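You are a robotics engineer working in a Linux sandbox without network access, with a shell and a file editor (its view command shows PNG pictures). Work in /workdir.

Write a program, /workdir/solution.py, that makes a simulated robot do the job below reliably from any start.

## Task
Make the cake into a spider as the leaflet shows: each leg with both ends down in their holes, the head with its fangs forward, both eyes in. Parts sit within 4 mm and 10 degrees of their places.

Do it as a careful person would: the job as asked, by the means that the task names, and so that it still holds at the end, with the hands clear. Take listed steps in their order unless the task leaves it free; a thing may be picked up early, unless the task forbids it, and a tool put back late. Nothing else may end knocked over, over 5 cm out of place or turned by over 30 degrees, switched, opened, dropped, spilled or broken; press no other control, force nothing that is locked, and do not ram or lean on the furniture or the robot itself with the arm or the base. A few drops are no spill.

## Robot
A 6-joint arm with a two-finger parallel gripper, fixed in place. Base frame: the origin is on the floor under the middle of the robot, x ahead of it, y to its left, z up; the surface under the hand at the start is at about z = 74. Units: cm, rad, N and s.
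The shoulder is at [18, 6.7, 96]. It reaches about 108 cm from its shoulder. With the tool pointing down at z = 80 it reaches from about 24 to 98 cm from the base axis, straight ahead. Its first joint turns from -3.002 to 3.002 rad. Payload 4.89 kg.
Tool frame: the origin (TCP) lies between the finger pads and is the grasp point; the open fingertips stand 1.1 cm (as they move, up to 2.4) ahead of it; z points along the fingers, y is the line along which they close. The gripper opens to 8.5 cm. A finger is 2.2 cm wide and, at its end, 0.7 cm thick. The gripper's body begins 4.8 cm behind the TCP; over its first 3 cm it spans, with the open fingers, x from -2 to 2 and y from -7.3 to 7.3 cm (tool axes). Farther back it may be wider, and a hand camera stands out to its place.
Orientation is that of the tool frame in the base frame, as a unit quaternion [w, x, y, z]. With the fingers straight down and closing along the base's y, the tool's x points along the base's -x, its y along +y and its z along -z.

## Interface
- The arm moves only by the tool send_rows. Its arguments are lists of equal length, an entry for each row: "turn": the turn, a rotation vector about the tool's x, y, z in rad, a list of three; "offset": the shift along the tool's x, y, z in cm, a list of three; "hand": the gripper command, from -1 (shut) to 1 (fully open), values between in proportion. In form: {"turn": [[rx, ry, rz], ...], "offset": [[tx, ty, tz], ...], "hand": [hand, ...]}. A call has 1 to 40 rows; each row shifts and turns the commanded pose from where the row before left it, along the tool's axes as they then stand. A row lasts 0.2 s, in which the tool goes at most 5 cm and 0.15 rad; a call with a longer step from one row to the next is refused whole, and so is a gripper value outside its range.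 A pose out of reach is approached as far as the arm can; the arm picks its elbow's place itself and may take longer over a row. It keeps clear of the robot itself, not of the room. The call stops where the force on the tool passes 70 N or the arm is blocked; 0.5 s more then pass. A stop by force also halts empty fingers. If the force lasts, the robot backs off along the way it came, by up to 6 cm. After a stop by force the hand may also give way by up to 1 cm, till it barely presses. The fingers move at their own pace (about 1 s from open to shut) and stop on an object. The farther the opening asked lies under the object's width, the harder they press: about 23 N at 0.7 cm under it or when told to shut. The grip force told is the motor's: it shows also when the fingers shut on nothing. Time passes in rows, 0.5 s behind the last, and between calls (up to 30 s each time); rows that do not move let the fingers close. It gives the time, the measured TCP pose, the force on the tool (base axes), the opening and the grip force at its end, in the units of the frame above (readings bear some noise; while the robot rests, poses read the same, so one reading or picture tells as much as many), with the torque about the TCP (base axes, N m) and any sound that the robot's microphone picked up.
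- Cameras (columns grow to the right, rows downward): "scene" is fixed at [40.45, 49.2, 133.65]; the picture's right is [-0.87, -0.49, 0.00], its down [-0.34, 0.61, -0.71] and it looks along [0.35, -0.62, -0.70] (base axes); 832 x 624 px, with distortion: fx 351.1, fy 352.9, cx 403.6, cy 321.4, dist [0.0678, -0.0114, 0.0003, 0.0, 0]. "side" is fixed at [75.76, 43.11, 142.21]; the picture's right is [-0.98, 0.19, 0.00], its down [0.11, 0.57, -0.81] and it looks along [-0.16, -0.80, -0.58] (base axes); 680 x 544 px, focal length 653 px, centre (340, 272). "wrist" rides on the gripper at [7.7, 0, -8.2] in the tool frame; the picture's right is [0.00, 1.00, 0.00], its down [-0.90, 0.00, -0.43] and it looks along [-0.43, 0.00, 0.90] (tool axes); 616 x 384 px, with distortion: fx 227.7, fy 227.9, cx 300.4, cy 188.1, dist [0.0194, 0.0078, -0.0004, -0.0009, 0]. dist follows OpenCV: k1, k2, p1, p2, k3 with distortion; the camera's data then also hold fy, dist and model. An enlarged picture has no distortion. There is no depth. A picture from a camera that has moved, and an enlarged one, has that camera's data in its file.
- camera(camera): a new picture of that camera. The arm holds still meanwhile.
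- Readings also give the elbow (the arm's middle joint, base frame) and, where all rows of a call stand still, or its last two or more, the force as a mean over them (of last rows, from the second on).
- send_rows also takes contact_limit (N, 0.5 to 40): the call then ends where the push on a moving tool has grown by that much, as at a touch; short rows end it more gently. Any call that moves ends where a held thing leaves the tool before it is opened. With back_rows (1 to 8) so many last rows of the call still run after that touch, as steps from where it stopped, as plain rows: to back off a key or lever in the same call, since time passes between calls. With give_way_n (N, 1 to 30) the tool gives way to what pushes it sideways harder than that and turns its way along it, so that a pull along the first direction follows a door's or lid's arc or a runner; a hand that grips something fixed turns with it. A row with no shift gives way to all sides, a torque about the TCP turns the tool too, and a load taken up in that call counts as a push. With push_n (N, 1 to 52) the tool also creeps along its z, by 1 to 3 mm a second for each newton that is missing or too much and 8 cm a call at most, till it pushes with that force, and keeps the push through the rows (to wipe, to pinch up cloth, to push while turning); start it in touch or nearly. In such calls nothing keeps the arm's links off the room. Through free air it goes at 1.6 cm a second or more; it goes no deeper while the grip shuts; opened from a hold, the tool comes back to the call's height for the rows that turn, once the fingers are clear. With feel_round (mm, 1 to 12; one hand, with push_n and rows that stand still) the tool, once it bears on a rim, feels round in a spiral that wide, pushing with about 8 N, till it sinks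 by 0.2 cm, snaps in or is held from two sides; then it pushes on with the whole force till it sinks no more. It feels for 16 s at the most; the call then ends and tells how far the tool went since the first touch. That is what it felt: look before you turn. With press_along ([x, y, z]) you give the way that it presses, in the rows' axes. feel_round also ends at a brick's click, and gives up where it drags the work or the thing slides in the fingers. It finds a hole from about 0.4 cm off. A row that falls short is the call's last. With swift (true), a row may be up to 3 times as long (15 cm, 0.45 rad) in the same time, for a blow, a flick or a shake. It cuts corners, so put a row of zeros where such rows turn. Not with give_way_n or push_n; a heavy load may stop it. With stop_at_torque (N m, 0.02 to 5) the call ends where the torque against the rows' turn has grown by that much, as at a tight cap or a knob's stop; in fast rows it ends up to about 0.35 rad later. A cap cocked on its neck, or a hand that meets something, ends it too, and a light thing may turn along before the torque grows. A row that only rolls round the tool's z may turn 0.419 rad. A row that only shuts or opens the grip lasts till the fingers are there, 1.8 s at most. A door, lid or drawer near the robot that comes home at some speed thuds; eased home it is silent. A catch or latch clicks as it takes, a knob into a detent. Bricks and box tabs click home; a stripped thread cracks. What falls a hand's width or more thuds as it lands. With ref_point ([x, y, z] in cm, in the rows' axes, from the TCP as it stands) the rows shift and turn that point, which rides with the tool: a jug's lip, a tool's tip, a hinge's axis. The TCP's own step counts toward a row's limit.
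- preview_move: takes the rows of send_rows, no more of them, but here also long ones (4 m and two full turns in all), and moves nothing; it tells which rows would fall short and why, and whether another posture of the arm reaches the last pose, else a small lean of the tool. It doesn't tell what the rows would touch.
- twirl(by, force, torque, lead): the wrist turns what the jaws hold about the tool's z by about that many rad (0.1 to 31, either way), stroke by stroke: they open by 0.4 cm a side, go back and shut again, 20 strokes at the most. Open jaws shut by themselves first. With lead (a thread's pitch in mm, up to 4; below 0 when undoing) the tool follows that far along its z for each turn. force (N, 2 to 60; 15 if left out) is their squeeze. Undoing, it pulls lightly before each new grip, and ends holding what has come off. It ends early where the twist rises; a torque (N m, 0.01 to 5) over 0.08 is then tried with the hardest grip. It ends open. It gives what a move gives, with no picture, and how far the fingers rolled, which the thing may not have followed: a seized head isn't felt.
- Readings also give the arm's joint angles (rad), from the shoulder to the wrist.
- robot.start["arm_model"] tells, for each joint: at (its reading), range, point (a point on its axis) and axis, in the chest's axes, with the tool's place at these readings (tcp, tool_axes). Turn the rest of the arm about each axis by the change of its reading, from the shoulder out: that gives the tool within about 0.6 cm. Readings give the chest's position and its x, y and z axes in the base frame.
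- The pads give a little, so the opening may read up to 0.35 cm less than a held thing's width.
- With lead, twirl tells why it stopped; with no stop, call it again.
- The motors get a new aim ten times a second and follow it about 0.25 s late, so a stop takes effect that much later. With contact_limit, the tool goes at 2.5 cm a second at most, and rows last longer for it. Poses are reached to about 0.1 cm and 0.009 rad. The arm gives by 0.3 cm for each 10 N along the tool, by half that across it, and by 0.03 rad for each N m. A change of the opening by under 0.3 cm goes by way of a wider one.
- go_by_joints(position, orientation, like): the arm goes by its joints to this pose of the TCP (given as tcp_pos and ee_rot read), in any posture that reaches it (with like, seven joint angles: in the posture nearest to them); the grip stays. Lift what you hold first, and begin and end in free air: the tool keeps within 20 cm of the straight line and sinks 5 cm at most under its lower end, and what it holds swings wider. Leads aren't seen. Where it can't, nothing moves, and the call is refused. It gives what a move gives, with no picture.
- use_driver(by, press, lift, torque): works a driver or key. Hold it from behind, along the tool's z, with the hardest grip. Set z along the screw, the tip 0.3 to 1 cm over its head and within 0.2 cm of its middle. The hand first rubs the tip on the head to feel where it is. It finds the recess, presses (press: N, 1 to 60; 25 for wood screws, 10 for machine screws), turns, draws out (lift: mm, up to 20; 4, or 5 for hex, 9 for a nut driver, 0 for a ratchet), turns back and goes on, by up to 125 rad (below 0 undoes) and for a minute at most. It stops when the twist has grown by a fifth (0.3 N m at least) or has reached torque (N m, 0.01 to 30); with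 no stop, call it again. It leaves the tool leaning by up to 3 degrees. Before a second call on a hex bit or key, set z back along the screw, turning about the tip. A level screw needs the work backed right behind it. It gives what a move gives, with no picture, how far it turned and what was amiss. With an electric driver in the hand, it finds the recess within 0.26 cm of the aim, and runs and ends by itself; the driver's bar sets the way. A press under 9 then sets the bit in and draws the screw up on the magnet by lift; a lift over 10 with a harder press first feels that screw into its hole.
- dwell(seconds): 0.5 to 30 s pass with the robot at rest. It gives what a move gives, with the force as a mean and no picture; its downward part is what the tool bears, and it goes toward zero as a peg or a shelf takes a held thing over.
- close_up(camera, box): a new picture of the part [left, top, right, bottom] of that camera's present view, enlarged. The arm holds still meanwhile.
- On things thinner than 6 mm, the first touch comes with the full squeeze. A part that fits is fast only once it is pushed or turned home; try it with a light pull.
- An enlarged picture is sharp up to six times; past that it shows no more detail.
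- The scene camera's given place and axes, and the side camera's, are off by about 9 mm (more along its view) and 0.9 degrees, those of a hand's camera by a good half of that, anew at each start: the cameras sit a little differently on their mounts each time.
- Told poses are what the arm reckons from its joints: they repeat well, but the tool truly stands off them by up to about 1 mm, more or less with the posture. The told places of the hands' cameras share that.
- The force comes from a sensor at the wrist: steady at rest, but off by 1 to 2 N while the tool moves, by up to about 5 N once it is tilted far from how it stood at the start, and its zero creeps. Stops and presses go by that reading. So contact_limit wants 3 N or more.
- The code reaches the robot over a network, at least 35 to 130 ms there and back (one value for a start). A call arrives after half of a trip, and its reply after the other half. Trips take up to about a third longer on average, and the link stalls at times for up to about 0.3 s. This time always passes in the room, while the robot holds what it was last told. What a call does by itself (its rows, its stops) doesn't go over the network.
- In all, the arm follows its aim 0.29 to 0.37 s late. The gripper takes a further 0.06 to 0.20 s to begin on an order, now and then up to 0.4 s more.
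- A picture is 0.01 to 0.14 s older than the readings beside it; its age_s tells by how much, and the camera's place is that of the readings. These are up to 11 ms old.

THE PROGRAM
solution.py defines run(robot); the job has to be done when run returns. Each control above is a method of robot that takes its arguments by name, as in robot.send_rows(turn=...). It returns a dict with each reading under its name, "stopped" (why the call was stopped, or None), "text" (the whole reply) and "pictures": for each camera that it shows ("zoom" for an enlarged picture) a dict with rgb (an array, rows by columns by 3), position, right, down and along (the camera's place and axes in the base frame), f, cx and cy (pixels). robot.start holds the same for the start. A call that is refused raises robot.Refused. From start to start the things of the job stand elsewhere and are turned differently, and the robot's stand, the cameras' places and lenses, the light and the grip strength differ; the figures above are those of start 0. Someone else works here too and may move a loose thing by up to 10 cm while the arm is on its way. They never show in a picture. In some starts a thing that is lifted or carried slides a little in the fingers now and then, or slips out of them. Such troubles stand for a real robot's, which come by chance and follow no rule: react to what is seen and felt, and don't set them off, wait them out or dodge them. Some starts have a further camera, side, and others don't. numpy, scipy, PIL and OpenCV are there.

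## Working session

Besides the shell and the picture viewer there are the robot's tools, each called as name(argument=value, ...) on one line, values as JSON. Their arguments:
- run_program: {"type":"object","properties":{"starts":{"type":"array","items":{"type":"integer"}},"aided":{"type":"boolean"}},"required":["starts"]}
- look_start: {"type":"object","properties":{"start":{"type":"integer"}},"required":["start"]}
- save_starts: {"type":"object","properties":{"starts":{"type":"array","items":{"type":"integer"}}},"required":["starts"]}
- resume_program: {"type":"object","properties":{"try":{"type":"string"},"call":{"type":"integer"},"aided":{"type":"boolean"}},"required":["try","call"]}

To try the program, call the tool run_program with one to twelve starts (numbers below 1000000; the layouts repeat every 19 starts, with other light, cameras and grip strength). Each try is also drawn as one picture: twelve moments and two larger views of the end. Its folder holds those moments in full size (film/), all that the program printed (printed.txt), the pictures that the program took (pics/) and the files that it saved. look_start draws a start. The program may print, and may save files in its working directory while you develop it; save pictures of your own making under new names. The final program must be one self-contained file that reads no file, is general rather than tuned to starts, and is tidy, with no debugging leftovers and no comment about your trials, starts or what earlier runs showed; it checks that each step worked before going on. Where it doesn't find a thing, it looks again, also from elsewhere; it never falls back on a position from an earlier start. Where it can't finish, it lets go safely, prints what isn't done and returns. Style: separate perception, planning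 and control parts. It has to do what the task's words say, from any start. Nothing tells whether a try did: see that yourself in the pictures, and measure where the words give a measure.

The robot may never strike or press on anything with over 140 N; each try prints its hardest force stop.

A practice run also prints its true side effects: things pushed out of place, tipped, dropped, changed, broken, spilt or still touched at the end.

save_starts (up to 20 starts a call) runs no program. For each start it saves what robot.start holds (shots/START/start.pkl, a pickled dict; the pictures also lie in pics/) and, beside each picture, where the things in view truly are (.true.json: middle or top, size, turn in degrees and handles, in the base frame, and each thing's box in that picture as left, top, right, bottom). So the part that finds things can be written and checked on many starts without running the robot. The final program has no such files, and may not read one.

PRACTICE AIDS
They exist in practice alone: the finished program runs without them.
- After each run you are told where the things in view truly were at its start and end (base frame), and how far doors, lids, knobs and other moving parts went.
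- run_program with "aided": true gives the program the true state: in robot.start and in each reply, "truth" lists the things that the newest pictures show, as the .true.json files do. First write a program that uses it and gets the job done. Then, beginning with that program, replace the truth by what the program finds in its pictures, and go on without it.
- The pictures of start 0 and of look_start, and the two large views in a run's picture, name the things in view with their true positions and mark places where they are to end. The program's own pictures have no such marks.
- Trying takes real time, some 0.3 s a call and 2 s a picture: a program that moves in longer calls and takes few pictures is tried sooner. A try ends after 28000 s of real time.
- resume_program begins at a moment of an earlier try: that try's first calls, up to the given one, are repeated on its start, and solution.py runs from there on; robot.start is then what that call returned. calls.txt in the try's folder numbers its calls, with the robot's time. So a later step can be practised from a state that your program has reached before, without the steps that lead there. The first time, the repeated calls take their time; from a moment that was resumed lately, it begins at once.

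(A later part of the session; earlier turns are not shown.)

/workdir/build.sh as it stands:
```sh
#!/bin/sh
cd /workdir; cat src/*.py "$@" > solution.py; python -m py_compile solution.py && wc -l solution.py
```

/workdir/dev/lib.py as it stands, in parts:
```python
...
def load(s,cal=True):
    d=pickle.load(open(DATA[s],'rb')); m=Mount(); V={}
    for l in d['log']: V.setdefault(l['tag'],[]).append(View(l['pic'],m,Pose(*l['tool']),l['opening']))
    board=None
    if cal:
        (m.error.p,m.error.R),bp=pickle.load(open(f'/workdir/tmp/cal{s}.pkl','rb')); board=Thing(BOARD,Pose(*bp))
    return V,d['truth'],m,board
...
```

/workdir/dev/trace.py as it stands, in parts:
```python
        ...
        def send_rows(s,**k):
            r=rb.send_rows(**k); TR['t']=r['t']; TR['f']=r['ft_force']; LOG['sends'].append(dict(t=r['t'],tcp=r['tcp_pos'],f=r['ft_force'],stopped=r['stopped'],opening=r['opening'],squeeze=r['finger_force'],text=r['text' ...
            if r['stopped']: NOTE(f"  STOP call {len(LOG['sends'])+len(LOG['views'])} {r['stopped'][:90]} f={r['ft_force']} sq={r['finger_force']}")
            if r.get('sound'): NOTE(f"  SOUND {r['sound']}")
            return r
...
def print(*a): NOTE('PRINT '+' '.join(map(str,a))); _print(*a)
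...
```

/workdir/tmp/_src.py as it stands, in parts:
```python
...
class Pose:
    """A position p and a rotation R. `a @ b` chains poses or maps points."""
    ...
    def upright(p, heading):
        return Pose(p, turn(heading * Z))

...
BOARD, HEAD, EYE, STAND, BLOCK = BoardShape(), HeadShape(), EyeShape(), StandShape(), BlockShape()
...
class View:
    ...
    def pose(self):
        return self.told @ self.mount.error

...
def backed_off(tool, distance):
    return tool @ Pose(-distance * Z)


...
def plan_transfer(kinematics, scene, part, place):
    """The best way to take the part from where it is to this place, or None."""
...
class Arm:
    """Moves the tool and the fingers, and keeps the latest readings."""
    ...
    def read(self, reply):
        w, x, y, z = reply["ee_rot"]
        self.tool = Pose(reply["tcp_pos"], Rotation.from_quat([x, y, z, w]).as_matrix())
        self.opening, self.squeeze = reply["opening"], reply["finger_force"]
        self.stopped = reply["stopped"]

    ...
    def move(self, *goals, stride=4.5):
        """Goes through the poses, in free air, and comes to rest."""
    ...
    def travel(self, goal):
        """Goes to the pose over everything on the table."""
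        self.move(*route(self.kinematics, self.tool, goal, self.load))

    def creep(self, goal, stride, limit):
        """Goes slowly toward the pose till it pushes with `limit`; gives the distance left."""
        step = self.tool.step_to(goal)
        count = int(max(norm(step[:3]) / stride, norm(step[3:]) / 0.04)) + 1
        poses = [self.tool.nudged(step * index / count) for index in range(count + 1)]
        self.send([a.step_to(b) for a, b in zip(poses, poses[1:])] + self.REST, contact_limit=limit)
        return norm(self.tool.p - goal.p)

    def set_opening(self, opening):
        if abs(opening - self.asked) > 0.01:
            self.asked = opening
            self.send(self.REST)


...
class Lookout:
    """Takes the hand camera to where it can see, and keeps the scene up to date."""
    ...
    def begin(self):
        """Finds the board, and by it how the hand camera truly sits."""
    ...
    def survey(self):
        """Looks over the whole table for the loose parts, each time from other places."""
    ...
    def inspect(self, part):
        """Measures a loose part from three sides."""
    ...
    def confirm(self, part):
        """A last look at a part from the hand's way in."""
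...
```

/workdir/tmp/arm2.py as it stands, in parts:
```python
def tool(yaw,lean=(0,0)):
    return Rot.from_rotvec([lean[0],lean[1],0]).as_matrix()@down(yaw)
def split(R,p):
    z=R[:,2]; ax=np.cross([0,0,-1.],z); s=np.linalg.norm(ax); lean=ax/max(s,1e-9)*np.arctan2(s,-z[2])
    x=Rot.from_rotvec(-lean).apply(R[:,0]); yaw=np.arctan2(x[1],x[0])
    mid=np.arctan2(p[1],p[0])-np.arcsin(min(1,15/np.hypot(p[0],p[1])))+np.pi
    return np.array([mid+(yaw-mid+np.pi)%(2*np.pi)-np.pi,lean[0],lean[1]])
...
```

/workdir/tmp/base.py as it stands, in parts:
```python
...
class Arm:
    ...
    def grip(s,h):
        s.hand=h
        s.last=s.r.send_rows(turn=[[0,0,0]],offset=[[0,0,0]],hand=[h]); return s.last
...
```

```bash
cd /workdir && sed -n 302,348p runs/009_start2/trace.txt | cut -c1-140 | grep -v "creep(0.[53], 4)"; cat > dev/x_grip4.py <<'EOF'

def run(robot):
    import pickle,random
    arm=Arm(robot); lk=Lookout(robot,arm); sc=lk.begin(); lk.survey(); T=[0]; out=[]; rnd=random.Random(int(arm.tool.p[0]*1000))
    def rows(hands,turns=None):
        n=len(hands); r=robot.send_rows(offset=[[0,0,0]]*n,turn=[[0,0,t] for t in turns or [0]*n],hand=[2*h/8.52-1 for h in hands]); t0=T[0]; T[0]=r['t']; arm.read(r); arm.asked=hands[-1]
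        return (r['opening'],r['finger_force'],round(r['t']-t0,1),r['stopped'][15:17] if r['stopped'] else '')
    LEG=[(.32,1,0),(.36,1,0),(.40,1,0),(.36,2,0),(.36,1,1),(.40,2,1),(.36,.65,0),(.36,3,0)]
    P={HEAD:[(.38,1,0),(.5,1,0),(.6,1,0),(.7,1,0)],EYE:[(.34,1,0),(.38,1,0),(.42,1,0)]}
    parts=sorted(sc.loose,key=lambda p:(p.shape is not HEAD,p.shape is EYE,p.pose.p[0]))
    for i,part in enumerate(parts):
        try:
            leg=isinstance(part.shape,LegShape)
            if not leg:
                lk.inspect(part)
                if part.pose.tilt>.1: continue
            hold=plan_transfer(arm.kinematics,sc,part,Pose.upright(sc.board.pose.p+8*Z,sc.board.pose.heading)).hold; W=hold.width
            arm.set_opening(W+1); arm.travel(backed_off(part.pose@hold.tool,6)); lk.confirm(part); g=part.pose@hold.tool
            arm.creep(backed_off(g,2),.5,4); arm.creep(g,.3,4); protos=P.get(part.shape,LEG); seq=[]
            for k in range(3 if leg else 4): seq+=rnd.sample(protos,len(protos))
            if part.shape is HEAD: seq.sort()
            bad=0
            for u,f,m in seq:
                rows([W+f]); a=rows([W-u]*4,[.03,-.03,.03,-.03]) if m else rows([W-u]); b=rows([W-u]*2)
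                out.append((i,part.shape.name,u,f,m,a,b))
                if b[1]<(1.5 if leg else .8) or (leg and b[0]<1.38): break
            rows([W+1]); arm.move(backed_off(g,6))
        except (Trouble,AttributeError) as t: pass
    pickle.dump(out,open('grip.pkl','wb'))
EOF
./build.sh dev/x_grip4.py
```

```text
== head t=1077.9 call=542 from [ 37.1 -63.2  76.8] lean=0 clear=0.45 drop=0.0
  opening 5.94 -> 6.01 sq=0.1 f=[0.2, -0.4, -0.2]
  fit confirm head v205 q=0.98 d=[0.01 0.04 0.01] r=[0. 0. 0.]
  opening 5.34 -> 5.36 sq=0.0 f=[-0.2, 0.3, 0.1]
  opening 4.56 -> 4.61 sq=2.6 f=[0.0, 0.0, 0.6]
  fit fit_in_hand head v206 q=0.87 d=[ 0.04 -0.07  0.  ] r=[-0.3  0.3  0.3]
  fit watch_place cake board v206 q=0.94 d=[-0.01  0.    0.  ] r=[-0.  0.  0.]
  fit fit_in_hand head v207 q=0.81 d=[-0.02  0.03 -0.02] r=[-0.1  0.   0.1]
  fit watch_place cake board v207 q=0.97 d=[-0.01  0.01 -0.  ] r=[-0.  0.  0.]
  creep(0.2, 4) left=[ 0.    0.01 -0.  ] rot=0.4 f=[0.4, 0.4, -0.5] sq=2.0
  creep(0.2, 3.0) left=[-0.06 -0.02  0.07] rot=0.3 f=[-0.1, -0.2, 0.3] sq=1.6
  fit fit_in_hand head v208 q=0.69 d=[ 0.03 -0.03  0.  ] r=[-0.2 -0.   0.1]
  opening 5.94 -> 5.96 sq=0.0 f=[-0.1, 0.5, 0.1]
  fit review cake board v209 q=0.81 d=[ 0.01  0.01 -0.01] r=[ 0.  0. -0.]
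  fit review short leg v209 q=0.91 d=[-0.08  0.01 -0.  ] r=[-0.  -0.5  0.3]
  fit review short leg v209 q=0.84 d=[-0.06  0.01  0.06] r=[-0.2  0.9  0.5]
  fit review short leg v209 q=0.90 d=[-0.07  0.01 -0.01] r=[ 0.1 -0.3 -0.3]
  fit review long leg v209 q=0.90 d=[-0.08  0.01 -0.06] r=[-0.1 -0.1  0.1]
  fit review long leg v209 q=0.96 d=[-0.09 -0.   -0.  ] r=[-0.1 -0.   0. ]
  fit review long leg v209 q=0.90 d=[-0.07  0.01 -0.05] r=[0.1 0.  0. ]
  fit review head v209 q=0.64 d=[-0.01  0.02 -0.03] r=[-0.3  0.7  0.2]
PRINT left eye: no eye where it was seen
  fit spot_stand topper stand v215 q=1.00 d=[-0.17  0.03  0.01] r=[0.  0.  0.9]
survey: short leg [ 54.8 -57.5  74.9] t87; long leg [ 52.7 -13.1  75. ] t99; eye [ 46.1 -54.7  75.2] t97; eye [ 26.7 -35.   76.2] t0 stand=T
inspect: eye [ 46.16 -54.71  75.14] t98
inspect: eye [ 26.67 -35.03  76.19] t0
== left eye t=1216.3 call=602 from [ 26.7 -35.   76.2] lean=0 clear=0.37 drop=0.0
  opening 2.90 -> 2.88 sq=0.0 f=[0.5, 0.1, -1.1]
  fit confirm eye v228 q=1.00 d=[ 0.    0.03 -0.  ] r=[-0. -0.  0.]
  opening 2.30 -> 2.24 sq=0.1 f=[0.7, 0.5, -0.1]
  opening 1.52 -> 1.55 sq=3.8 f=[0.6, 0.6, -0.2]
  fit fit_in_hand eye v229 q=0.78 d=[0.08 0.07 0.  ] r=[-0.2 -0.1 -0. ]
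  fit watch_place head v229 q=0.63 d=[-0.02 -0.05 -0.  ] r=[ 0.   0.  -0.2]
  fit fit_in_hand eye v230 q=0.68 d=[-0.04 -0.04  0.  ] r=[-0.  -0.4  0. ]
  fit watch_place head v230 q=0.61 d=[-0.03  0.04 -0.  ] r=[-0.   0.  -0.2]
  creep(0.2, 4) left=[-0.06 -0.05 -0.05] rot=0.3 f=[0.5, 0.1, -1.0] sq=3.6
  STOP call 616 stopped in row 9: the force on the tool changed by as much as was asked; the commanded pos f=[0.6, -0.6, -0.7] sq=3.1
  creep(0.2, 3.0) left=[-0.06  0.03  0.13] rot=0.2 f=[0.6, -0.6, -0.7] sq=3.1
  fit fit_in_hand eye v231 q=0.88 d=[ 0.04 -0.    0.01] r=[-0. -0. -0.]
  opening 2.90 -> 2.93 sq=0.0 f=[0.9, -0.2, -0.7]
inspect: eye [ 46.15 -54.7   75.15] t96
1441 solution.py
```

run_program(starts=[1,2,5,6,9,10,13,14], aided=true)

```text
start 1: the program ran to its end; ended at 768 s after 497 calls; force stops 0; side effects: sp leg0 broken; sp leg1 broken; sp leg4 broken; sp leg5 broken; sp leg7 broken; sp leg6 broken; picture: runs/013_start1/film.png
truly, at the start (base frame, cm): long chocolate leg middle [88.4, -5.4, 80.2], turned 128.0 degrees; short chocolate leg middle [85.2, -9.0, 79.6], turned 128.0 degrees; long chocolate leg middle [80.9, -11.3, 80.2], turned 128.0 degrees; short chocolate leg middle [77.6, -14.9, 79.6], turned 128.0 degrees; long chocolate leg middle [49.8, -55.6, 80.2], turned 138.0 degrees; short chocolate leg middle [47.2, -59.7, 79.6], turned 138.0 degrees; long chocolate leg middle [43.4, -62.7, 80.2], turned 138.0 degrees; short chocolate leg middle [40.8, -66.8, 79.6], turned 138.0 degrees; chocolate spider head middle [24.7, -49.9, 75.9], turned 23.0 degrees; sugar eye middle [33.2, -40.5, 75.5], turned -90.0 degrees; sugar eye middle [37.1, -75.8, 75.5], turned -53.0 degrees; cake board middle [61.0, -36.9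, 78.4], turned -135.0 degrees; topper stand middle [33.3, -50.2, 75.1], turned -135.0 degrees
truly, at the end (base frame, cm): long chocolate leg middle [88.4, -5.4, 80.2], turned 130.0 degrees; short chocolate leg middle [85.2, -9.0, 79.6], turned 130.0 degrees; long chocolate leg middle [80.9, -11.3, 80.2], turned 130.0 degrees; short chocolate leg middle [77.6, -14.9, 79.6], turned 130.0 degrees; long chocolate leg middle [49.8, -55.5, 80.2], turned 140.0 degrees; short chocolate leg middle [47.2, -59.6, 79.6], turned 139.0 degrees; long chocolate leg middle [43.4, -62.7, 80.2], turned 139.0 degrees; short chocolate leg middle [40.8, -66.8, 79.6], turned 139.0 degrees; chocolate spider head middle [24.6, -50.0, 75.9], turned 23.0 degrees; sugar eye middle [33.2, -40.5, 75.5], turned -90.0 degrees; sugar eye middle [37.0, -75.8, 75.5], turned -56.0 degrees; drying block middle [44.6, -60.6, 77.1], turned -132.0 degrees; topper stand middle [33.3, -50.2, 75.1], turned -135.0 degrees

start 2: the program ran to its end; ended at 639 s after 403 calls; force stops 0; side effects: sp leg0 broken; sp leg1 broken; sp leg2 broken; sp leg4 broken; sp leg6 broken; sp eye0 broken; picture: runs/013_start2/film.png
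truly, at the start (base frame, cm): long chocolate leg middle [84.8, 6.4, 80.2], turned 147.0 degrees; short chocolate leg middle [82.9, 1.9, 79.6], turned 147.0 degrees; long chocolate leg middle [79.6, -1.6, 80.2], turned 147.0 degrees; short chocolate leg middle [77.6, -6.1, 79.6], turned 147.0 degrees; long chocolate leg middle [46.0, -39.2, 80.2], turned 139.0 degrees; short chocolate leg middle [43.4, -43.3, 79.6], turned 139.0 degrees; long chocolate leg middle [39.7, -46.4, 80.2], turned 139.0 degrees; short chocolate leg middle [37.1, -50.6, 79.6], turned 139.0 degrees; chocolate spider head middle [37.2, -63.2, 75.9], turned 49.0 degrees; sugar eye middle [49.6, -50.5, 75.5], turned 143.0 degrees; sugar eye middle [26.7, -35.0, 75.5], turned 123.0 degrees; drying block middle [80.5, 0.6, 77.1], turned -123.0 degrees; cake board middle [61.0, -22.7, 78.4], turned -135.0 degrees; marker cap middle [88.9, 19.0, 74.5], turned 25.0 degrees
truly, at the end (base frame, cm): long chocolate leg middle [84.8, 6.4, 80.2], turned 149.0 degrees; short chocolate leg middle [82.9, 1.9, 79.6], turned 148.0 degrees; long chocolate leg middle [79.6, -1.6, 80.2], turned 149.0 degrees; short chocolate leg middle [77.6, -6.1, 79.6], turned 149.0 degrees; long chocolate leg middle [46.0, -39.2, 80.2], turned 140.0 degrees; short chocolate leg middle [43.4, -43.3, 79.6], turned 140.0 degrees; long chocolate leg middle [39.7, -46.4, 80.2], turned 140.0 degrees; short chocolate leg middle [37.1, -50.5, 79.6], turned 141.0 degrees; chocolate spider head middle [37.2, -63.2, 75.9], turned 49.0 degrees; sugar eye middle [49.6, -50.5, 75.5], turned 143.0 degrees; sugar eye middle [26.8, -34.9, 75.5], turned 122.0 degrees; drying block middle [40.9, -44.3, 77.1], turned -131.0 degrees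; topper stand middle [33.2, -36.0, 75.1], turned -135.0 degrees; cake board middle [61.0, -22.7, 78.4], turned -135.0 degrees; leaflet middle [80.1, -36.3, 87.3], turned -135.0 degrees

start 5: the program ran to its end; ended at 372 s after 209 calls; force stops 0; side effects: sp leg0 broken; sp leg1 broken; sp leg3 broken; sp leg2 broken; sp leg4 broken; sp leg5 broken; picture: runs/013_start5/film.png
truly, at the start (base frame, cm): long chocolate leg middle [78.2, -25.0, 80.2], turned 172.0 degrees; short chocolate leg middle [78.3, -29.9, 79.6], turned 172.0 degrees; long chocolate leg middle [76.8, -34.5, 80.2], turned 172.0 degrees; short chocolate leg middle [76.9, -39.4, 79.6], turned 172.0 degrees; long chocolate leg middle [42.9, -68.3, 80.2], turned 140.0 degrees; short chocolate leg middle [40.4, -72.5, 79.6], turned 140.0 degrees; long chocolate leg middle [36.7, -75.6, 80.2], turned 140.0 degrees; short chocolate leg middle [34.3, -79.8, 79.6], turned 140.0 degrees; chocolate spider head middle [16.9, -74.9, 75.9], turned -162.0 degrees; sugar eye middle [23.7, -87.5, 75.5], turned -117.0 degrees; sugar eye middle [35.5, -59.8, 75.5], turned -15.0 degrees; topper stand middle [26.2, -64.3, 75.1], turned -135.0 degrees
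truly, at the end (base frame, cm): long chocolate leg middle [78.2, -25.0, 80.2], turned 172.0 degrees; short chocolate leg middle [78.3, -29.9, 79.6], turned 172.0 degrees; long chocolate leg middle [76.8, -34.5, 80.2], turned 172.0 degrees; short chocolate leg middle [76.9, -39.4, 79.6], turned 173.0 degrees; long chocolate leg middle [42.9, -68.3, 80.2], turned 141.0 degrees; short chocolate leg middle [40.4, -72.5, 79.6], turned 140.0 degrees; long chocolate leg middle [36.7, -75.6, 80.2], turned 141.0 degrees; short chocolate leg middle [34.3, -79.8, 79.6], turned 141.0 degrees; chocolate spider head middle [17.0, -74.9, 75.9], turned -163.0 degrees; sugar eye middle [23.6, -87.5, 75.5], turned -117.0 degrees; sugar eye middle [35.5, -59.8, 75.5], turned -15.0 degrees; topper stand middle [26.2, -64.3, 75.1], turned -135.0 degrees; drying block middle [37.9, -73.5, 77.1], turned -130.0 degrees; cake board middle [53.9, -51.0, 78.4], turned -135.0 degrees; leaflet middle [71.0, -68.1, 87.3], turned -135.0 degrees

start 6: the program ran to its end; ended at 643 s after 452 calls; force stops 0; side effects: sp leg0 broken; sp leg1 broken; sp leg2 broken; sp leg4 broken; sp leg6 broken; sp eye0 broken; picture: runs/013_start6/film.png
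truly, at the start (base frame, cm): long chocolate leg middle [91.3, -6.1, 80.2], turned 121.0 degrees; short chocolate leg middle [87.6, -9.3, 79.6], turned 121.0 degrees; long chocolate leg middle [83.1, -11.1, 80.2], turned 121.0 degrees; short chocolate leg middle [79.4, -14.2, 79.6], turned 121.0 degrees; long chocolate leg middle [55.4, -55.3, 80.2], turned 139.0 degrees; short chocolate leg middle [52.8, -59.4, 79.6], turned 139.0 degrees; long chocolate leg middle [49.0, -62.5, 80.2], turned 139.0 degrees; short chocolate leg middle [46.5, -66.6, 79.6], turned 139.0 degrees; chocolate spider head middle [33.8, -71.5, 75.9], turned 66.0 degrees; sugar eye middle [37.7, -43.8, 75.5], turned 68.0 degrees; sugar eye middle [47.0, -41.4, 75.5], turned 136.0 degrees; cake board middle [68.0, -36.9, 78.4], turned -135.0 degrees; drying block middle [84.9, -9.4, 77.1], turned -149.0 degrees
truly, at the end (base frame, cm): long chocolate leg middle [91.3, -6.1, 80.2], turned 121.0 degrees; short chocolate leg middle [87.6, -9.3, 79.6], turned 122.0 degrees; long chocolate leg middle [83.1, -11.1, 80.2], turned 122.0 degrees; short chocolate leg middle [79.4, -14.2, 79.6], turned 122.0 degrees; long chocolate leg middle [55.4, -55.3, 80.2], turned 140.0 degrees; short chocolate leg middle [52.9, -59.4, 79.6], turned 139.0 degrees; long chocolate leg middle [49.0, -62.5, 80.2], turned 140.0 degrees; short chocolate leg middle [46.5, -66.6, 79.6], turned 140.0 degrees; chocolate spider head middle [34.0, -71.4, 75.9], turned 65.0 degrees; sugar eye middle [37.7, -43.8, 75.5], turned 68.0 degrees; sugar eye middle [47.1, -41.4, 75.5], turned 136.0 degrees; topper stand middle [40.3, -50.2, 75.1], turned -135.0 degrees; drying block middle [50.3, -60.4, 77.1], turned -131.0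 degrees; cake board middle [68.0, -36.9, 78.4], turned -135.0 degrees; leaflet middle [88.2, -50.7, 87.3], turned -135.0 degrees

start 9: the program ran to its end; ended at 409 s after 248 calls; force stops 0; side effects: sp leg0 broken; sp leg1 broken; sp leg3 broken; sp leg2 broken; sp leg5 broken; sp leg7 broken; picture: runs/013_start9/film.png
truly, at the start (base frame, cm): long chocolate leg middle [84.2, 6.8, 80.2], turned 144.0 degrees; short chocolate leg middle [82.0, 2.5, 79.6], turned 144.0 degrees; long chocolate leg middle [78.6, -0.9, 80.2], turned 144.0 degrees; short chocolate leg middle [76.4, -5.3, 79.6], turned 144.0 degrees; long chocolate leg middle [43.7, -42.9, 80.2], turned 138.0 degrees; short chocolate leg middle [41.1, -47.0, 79.6], turned 138.0 degrees; long chocolate leg middle [37.3, -50.0, 80.2], turned 138.0 degrees; short chocolate leg middle [34.6, -54.1, 79.6], turned 138.0 degrees; chocolate spider head middle [50.2, -57.9, 75.9], turned -173.0 degrees; sugar eye middle [33.9, -28.8, 75.5], turned 126.0 degrees; sugar eye middle [40.9, -60.7, 75.5], turned 25.0 degrees; cake board middle [61.0, -22.7, 78.4], turned -135.0 degrees; topper stand middle [33.2, -36.0, 75.1], turned -135.0 degrees; drying block middle [38.5, -47.9, 77.1], turned -132.0 degrees; leaflet middle [76.5, -40.9, 87.3], turned -137.0 degrees
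truly, at the end (base frame, cm): long chocolate leg middle [84.2, 6.8, 80.2], turned 144.0 degrees; short chocolate leg middle [82.0, 2.5, 79.6], turned 145.0 degrees; long chocolate leg middle [78.5, -1.0, 80.2], turned 144.0 degrees; short chocolate leg middle [76.4, -5.3, 79.6], turned 145.0 degrees; long chocolate leg middle [43.7, -42.8, 80.2], turned 139.0 degrees; short chocolate leg middle [41.1, -47.0, 79.6], turned 139.0 degrees; long chocolate leg middle [37.2, -50.0, 80.2], turned 139.0 degrees; short chocolate leg middle [34.6, -54.1, 79.6], turned 139.0 degrees; chocolate spider head middle [50.3, -57.9, 75.9], turned -175.0 degrees; sugar eye middle [33.9, -28.7, 75.5], turned 125.0 degrees; sugar eye middle [40.9, -60.6, 75.5], turned 24.0 degrees; drying block middle [38.5, -47.9, 77.1], turned -132.0 degrees; topper stand middle [33.2, -36.0, 75.1], turned -135.0 degrees; leaflet middle [76.5, -40.9, 87.3], turned -137.0 degrees; cake board middle [61.0, -22.7, 78.4], turned -135.0 degrees

start 10: the program ran to its end; ended at 788 s after 551 calls; force stops 0; side effects: sp leg0 broken; sp leg4 broken; sp eye1 broken; picture: runs/013_start10/film.png
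truly, at the start (base frame, cm): long chocolate leg middle [82.4, -2.0, 80.2], turned 155.0 degrees; short chocolate leg middle [81.1, -6.7, 79.6], turned 155.0 degrees; long chocolate leg middle [78.3, -10.7, 80.2], turned 155.0 degrees; short chocolate leg middle [77.0, -15.4, 79.6], turned 155.0 degrees; long chocolate leg middle [48.6, -51.4, 80.2], turned 119.0 degrees; short chocolate leg middle [44.8, -54.5, 79.6], turned 119.0 degrees; long chocolate leg middle [40.2, -56.1, 80.2], turned 119.0 degrees; short chocolate leg middle [36.4, -59.1, 79.6], turned 119.0 degrees; chocolate spider head middle [28.5, -39.7, 75.9], turned 118.0 degrees; sugar eye middle [42.8, -37.8, 75.5], turned -54.0 degrees; sugar eye middle [24.3, -48.9, 75.5], turned 24.0 degrees; topper stand middle [33.2, -43.1, 75.1], turned -135.0 degrees; drying block middle [42.1, -54.6, 77.1], turned -151.0 degrees; cake board middle [61.0, -29.8, 78.4], turned -135.0 degrees
truly, at the end (base frame, cm): long chocolate leg middle [82.4, -2.0, 80.2], turned 155.0 degrees; short chocolate leg middle [81.1, -6.6, 79.6], turned 157.0 degrees; long chocolate leg middle [78.4, -10.7, 80.2], turned 156.0 degrees; short chocolate leg middle [77.1, -15.3, 79.6], turned 156.0 degrees; long chocolate leg middle [48.7, -51.4, 80.2], turned 121.0 degrees; short chocolate leg middle [44.8, -54.5, 79.6], turned 121.0 degrees; long chocolate leg middle [40.2, -56.1, 80.2], turned 120.0 degrees; short chocolate leg middle [36.4, -59.1, 79.6], turned 120.0 degrees; chocolate spider head middle [28.5, -39.6, 75.9], turned 119.0 degrees; sugar eye middle [42.8, -37.8, 75.5], turned -53.0 degrees; sugar eye middle [24.3, -48.9, 75.5], turned 26.0 degrees; topper stand middle [33.2, -43.1, 75.1], turned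 -135.0 degrees; drying block middle [42.1, -54.6, 77.1], turned -151.0 degrees; cake board middle [61.0, -29.8, 78.4], turned -135.0 degrees; leaflet middle [78.0, -47.0, 87.3], turned -134.0 degrees

start 13: the program ran to its end; ended at 605 s after 416 calls; force stops 0; side effects: sp leg1 broken; sp leg3 broken; sp leg2 broken; sp leg5 broken; sp leg7 broken; sp leg6 broken; picture: runs/013_start13/film.png
truly, at the start (base frame, cm): long chocolate leg middle [78.0, -9.7, 80.2], turned 161.0 degrees; short chocolate leg middle [77.1, -14.5, 79.6], turned 161.0 degrees; long chocolate leg middle [74.8, -18.8, 80.2], turned 161.0 degrees; short chocolate leg middle [73.9, -23.6, 79.6], turned 161.0 degrees; long chocolate leg middle [41.2, -57.7, 80.2], turned 138.0 degrees; short chocolate leg middle [38.6, -61.8, 79.6], turned 138.0 degrees; long chocolate leg middle [34.8, -64.9, 80.2], turned 138.0 degrees; short chocolate leg middle [32.2, -69.0, 79.6], turned 138.0 degrees; chocolate spider head middle [29.3, -51.6, 76.7], turned -142.0 degrees; sugar eye middle [34.0, -79.1, 75.5], turned 36.0 degrees; sugar eye middle [32.0, -43.1, 75.5], turned -160.0 degrees; topper stand middle [26.2, -54.0, 75.1], turned -142.0 degrees; drying block middle [36.1, -62.8, 77.1], turned -132.0 degrees
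truly, at the end (base frame, cm): long chocolate leg middle [77.9, -9.7, 80.2], turned 162.0 degrees; short chocolate leg middle [77.1, -14.5, 79.6], turned 162.0 degrees; long chocolate leg middle [74.8, -18.8, 80.2], turned 161.0 degrees; short chocolate leg middle [73.9, -23.6, 79.6], turned 162.0 degrees; long chocolate leg middle [41.2, -57.7, 80.2], turned 140.0 degrees; short chocolate leg middle [38.6, -61.8, 79.6], turned 141.0 degrees; long chocolate leg middle [34.8, -64.9, 80.2], turned 140.0 degrees; short chocolate leg middle [32.2, -69.0, 79.6], turned 140.0 degrees; chocolate spider head middle [29.4, -51.5, 76.7], turned -142.0 degrees; sugar eye middle [33.9, -79.1, 75.5], turned 34.0 degrees; sugar eye middle [32.0, -43.1, 75.5], turned -164.0 degrees; drying block middle [36.1, -62.8, 77.1], turned -132.0 degrees; topper stand middle [26.2, -54.0, 75.1], turned -142.0 degrees

start 14: the program ran to its end; ended at 638 s after 421 calls; force stops 0; side effects: sp leg0 broken; sp leg3 broken; sp leg7 broken; sp leg6 broken; sp eye0 broken; sp eye1 broken; picture: runs/013_start14/film.png
truly, at the start (base frame, cm): long chocolate leg middle [69.1, -8.6, 80.2], turned 166.0 degrees; short chocolate leg middle [68.7, -13.5, 79.6], turned 166.0 degrees; long chocolate leg middle [66.7, -17.9, 80.2], turned 166.0 degrees; short chocolate leg middle [66.3, -22.8, 79.6], turned 166.0 degrees; long chocolate leg middle [34.2, -58.6, 80.2], turned 127.0 degrees; short chocolate leg middle [30.9, -62.2, 79.6], turned 127.0 degrees; long chocolate leg middle [26.5, -64.4, 80.2], turned 127.0 degrees; short chocolate leg middle [23.2, -67.9, 79.6], turned 127.0 degrees; chocolate spider head middle [20.9, -53.0, 76.7], turned -138.0 degrees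; sugar eye middle [14.4, -46.4, 75.5], turned 115.0 degrees; sugar eye middle [29.7, -45.7, 75.5], turned 133.0 degrees; drying block middle [66.8, -15.5, 77.1], turned -104.0 degrees; marker cap middle [74.8, 4.8, 74.5], turned 25.0 degrees; food pen middle [81.8, 11.7, 80.8], turned -45.0 degrees; pen stand middle [81.7, 11.7, 76.8], turned -135.0 degrees
truly, at the end (base frame, cm): long chocolate leg middle [69.1, -8.6, 80.2], turned 166.0 degrees; short chocolate leg middle [68.7, -13.5, 79.6], turned 166.0 degrees; long chocolate leg middle [66.6, -17.9, 80.2], turned 166.0 degrees; short chocolate leg middle [66.3, -22.8, 79.6], turned 167.0 degrees; long chocolate leg middle [34.2, -58.6, 80.2], turned 128.0 degrees; short chocolate leg middle [30.9, -62.1, 79.6], turned 129.0 degrees; long chocolate leg middle [26.6, -64.4, 80.2], turned 128.0 degrees; short chocolate leg middle [23.2, -67.9, 79.6], turned 129.0 degrees; chocolate spider head middle [20.9, -53.0, 76.7], turned -138.0 degrees; sugar eye middle [14.5, -46.4, 75.5], turned 118.0 degrees; sugar eye middle [29.7, -45.7, 75.5], turned 133.0 degrees; topper stand middle [18.0, -55.7, 75.1], turned -138.0 degrees; drying block middle [28.2, -62.6, 77.1], turned -143.0 degrees; cake board middle [46.8, -36.9, 78.4], turned -135.0 degrees; leaflet middle [65.7, -51.8, 87.3], turned -134.0 degrees
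```

```bash
cd /workdir; cat > dev/a_grip.py <<'EOF'
import pickle,collections,glob,sys,numpy as np
S=collections.defaultdict(list)
for f in sorted(glob.glob(f'runs/{sys.argv[1]}_start*/grip.pkl')):
    o=pickle.load(open(f,'rb')); base=np.median([r[6][2] for r in o])-.2
    for r in o: S[(r[1].split()[-1],)+r[2:5]].append((round(r[5][2]-base,1),r[5],r[6],f.split('start')[1].split('/')[0],r[0]))
for k,L in sorted(S.items()):
    ev=[l for l in L if l[1][3] or l[2][3] or abs(l[1][0]-l[2][0])>.06 or abs(l[1][1]-l[2][1])>2]
    print(k,'n',len(L),'long',sum(l[0]>=(.7 if not k[3] else 1.3) for l in L),'F %.2f+-%.2f'%(np.median([l[2][1] for l in L]),np.std([l[2][1] for l in L])),'op',np.median([l[2][0] for l in L]),'low',sum(l[2][1]<1.5 for l in L),'ev',len(ev),*[f"[s{l[3]} {l[1][0]}/{l[1][1]}/{l[0]}{'!'*bool(l[1][3])} {l[2][0]}/{l[2][1]}{'!'*bool(l[2][3])}]" for l in ev[:7]])
EOF
python dev/a_grip.py 013
```

```text
('eye', 0.34, 1, 0) n 32 long 9 F 1.90+-0.90 op 1.63 low 11 ev 10 [s1 1.55/0.2/1.1! 1.55/0.2] [s1 1.6/0.0/1.0! 1.6/0.6] [s10 1.68/1.5/0.4 1.6/0.1!] [s13 2.24/0.0/1.2! 1.57/1.0] [s14 2.25/1.3/1.3! 1.6/0.0] [s14 1.55/0.0/1.3! 1.55/0.2] [s2 1.6/2.2/1.1! 1.6/1.9]
('eye', 0.38, 1, 0) n 26 long 1 F 2.80+-0.60 op 1.63 low 2 ev 0
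('eye', 0.42, 1, 0) n 30 long 6 F 2.75+-1.26 op 1.6 low 8 ev 6 [s2 1.6/1.9/1.2! 1.55/2.7] [s5 1.43/16.7/0.2 1.5/0.1!] [s6 1.6/0.0/1.1 1.48/0.0!] [s6 1.48/20.1/0.9 1.52/1.8!] [s9 1.19/21.4/0.4 1.44/0.0!] [s9 1.55/2.4/1.1! 1.51/1.1]
('head', 0.38, 1, 0) n 26 long 9 F 1.75+-0.73 op 4.6 low 10 ev 8 [s1 4.35/0.0/1.3! 4.6/1.1] [s1 4.75/6.1/1.0! 4.6/0.6] [s13 4.42/0.0/1.5! 4.61/0.2] [s14 4.75/0.2/1.5 4.6/0.9!] [s6 4.75/5.2/1.3! 4.6/1.2] [s6 5.66/0.0/1.0 4.71/3.3!] [s9 4.32/19.4/0.2 4.68/2.4!]
('head', 0.5, 1, 0) n 20 long 5 F 2.10+-0.96 op 4.495 low 4 ev 2 [s6 4.1/15.4/1.2 4.67/4.6!] [s9 4.54/0.7/1.1! 4.54/1.4]
('head', 0.6, 1, 0) n 20 long 8 F 2.65+-0.95 op 4.4 low 1 ev 5 [s14 4.4/1.1/1.3! 4.4/1.4] [s14 4.35/1.5/1.3! 4.35/1.7] [s6 4.41/3.0/0.9 4.52/2.9!] [s6 4.48/2.1/0.5 4.6/4.9!] [s9 4.43/2.5/1.8! 4.39/1.5]
('head', 0.7, 1, 0) n 20 long 9 F 2.25+-0.75 op 4.34 low 3 ev 5 [s14 4.33/3.1/1.5! 4.2/3.8] [s5 4.35/1.6/1.4! 4.35/1.3] [s5 4.32/1.4/1.3! 4.32/2.1] [s9 4.36/2.4/1.2! 4.32/2.6] [s9 4.32/1.4/1.2! 4.32/1.4]
('leg', 0.32, 1, 0) n 76 long 25 F 2.50+-1.01 op 1.48 low 12 ev 13 [s1 1.05/0.1/1.5 1.32/0.0!] [s1 1.6/8.0/1.6! 1.45/2.6] [s1 1.27/0.0/1.1! 1.27/0.0] [s13 1.34/0.0/1.3! 1.34/0.0] [s13 1.34/14.5/0.2 1.31/0.1!] [s14 1.32/0.0/1.4! 1.32/0.1] [s14 1.25/0.0/0.9 1.55/0.2!]
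('leg', 0.36, 0.65, 0) n 75 long 13 F 3.00+-1.00 op 1.45 low 7 ev 8 [s13 1.28/0.0/1.0! 1.28/0.0] [s13 2.59/0.1/1.1 1.41/2.1!] [s14 1.35/1.2/1.2! 1.35/0.4] [s2 1.32/0.0/1.4! 1.32/0.1] [s5 1.36/0.1/1.7! 1.36/0.1] [s5 1.39/11.3/0.3 1.33/0.1!] [s5 1.33/0.0/1.2! 1.33/0.0]
('leg', 0.36, 1, 0) n 71 long 11 F 2.90+-0.93 op 1.45 low 5 ev 6 [s1 1.27/0.0/1.4! 1.27/0.0] [s10 1.48/2.4/0.1 1.56/0.1] [s13 1.28/15.9/0.6 1.25/0.1!] [s13 1.34/11.3/1.1 1.31/1.0!] [s14 1.05/25.9/0.5 1.25/0.1!] [s6 1.44/4.1/0.2 1.48/4.6!]
('leg', 0.36, 1, 1) n 76 long 9 F 2.90+-0.94 op 1.45 low 9 ev 10 [s1 1.25/0.1/1.1! 1.25/0.0] [s10 1.36/1.0/1.1! 1.36/1.3] [s10 1.48/3.0/1.6! 1.48/2.5] [s10 1.32/0.0/1.3 1.44/1.9] [s13 1.31/0.0/1.7! 1.31/0.0] [s13 1.44/5.6/1.6! 1.41/2.8] [s2 1.36/0.4/1.2! 1.36/0.6]
('leg', 0.36, 2, 0) n 69 long 12 F 2.80+-0.80 op 1.45 low 4 ev 6 [s10 1.36/14.7/1.2 1.48/2.2] [s13 1.34/0.8/1.1 1.41/3.8!] [s14 1.27/0.1/1.5! 1.27/0.0] [s6 1.33/0.0/1.9! 1.33/0.1] [s6 1.48/3.0/0.4 1.41/2.8] [s6 1.48/2.8/0.4 1.29/0.4!]
('leg', 0.36, 3, 0) n 71 long 18 F 2.80+-0.72 op 1.45 low 3 ev 5 [s1 1.27/0.0/1.9! 1.27/0.0] [s10 1.96/0.1/1.3 1.4/1.8!] [s10 1.36/0.8/1.0 1.27/0.0!] [s5 1.36/0.3/1.6! 1.36/0.5] [s6 1.37/0.2/1.0 1.48/3.3!]
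('leg', 0.4, 1, 0) n 69 long 14 F 3.30+-0.79 op 1.44 low 4 ev 11 [s1 1.45/4.3/1.0! 1.45/3.4] [s1 2.6/0.0/0.9 1.4/3.3!] [s1 1.4/4.4/1.3! 1.4/3.1] [s2 1.53/0.0/1.1 1.4/3.3!] [s2 1.44/3.7/1.4! 1.4/2.9] [s2 1.44/3.3/1.2! 1.44/2.2] [s5 1.36/12.3/0.2 1.33/0.0!]
('leg', 0.4, 2, 1) n 77 long 12 F 3.20+-1.07 op 1.44 low 8 ev 11 [s1 1.25/0.1/2.1! 1.25/0.1] [s10 1.4/3.6/1.1 1.27/0.3!] [s2 1.44/4.2/1.3! 1.4/2.8] [s2 1.4/2.9/1.6! 1.4/2.0] [s2 1.44/1.5/1.6! 1.25/0.0] [s2 1.12/24.7/1.3 1.27/0.7!] [s2 1.44/3.1/1.4! 1.44/2.9]
```

```bash
cd /workdir; ls; ls src dev; wc -l src/*; cat build.sh
```

```text
__pycache__
build.sh
dev
pics
runs
shots
solution.py
src
start0
tmp
dev:
a_grip.py
d_board.py
d_head.py
d_leg.py
d_plan.py
gather.py
lib.py
t_board.py
t_cal.py
t_find.py
t_leg.py
t_plan.py
t_rec.py
t_stand.py
t_sur.py
trace.py
x_grip.py
x_grip2.py
x_grip3.py
x_grip4.py

src:
00_geometry.py
10_shapes.py
20_view.py
30_find.py
35_scene.py
40_kinematics.py
45_plan.py
60_control.py
65_lookout.py
70_job.py
  150 src/00_geometry.py
  225 src/10_shapes.py
  191 src/20_view.py
  130 src/30_find.py
  118 src/35_scene.py
   76 src/40_kinematics.py
  121 src/45_plan.py
   99 src/60_control.py
  127 src/65_lookout.py
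  175 src/70_job.py
 1412 total
#!/bin/sh
cd /workdir; cat src/*.py "$@" > solution.py; python -m py_compile solution.py && wc -l solution.py
```

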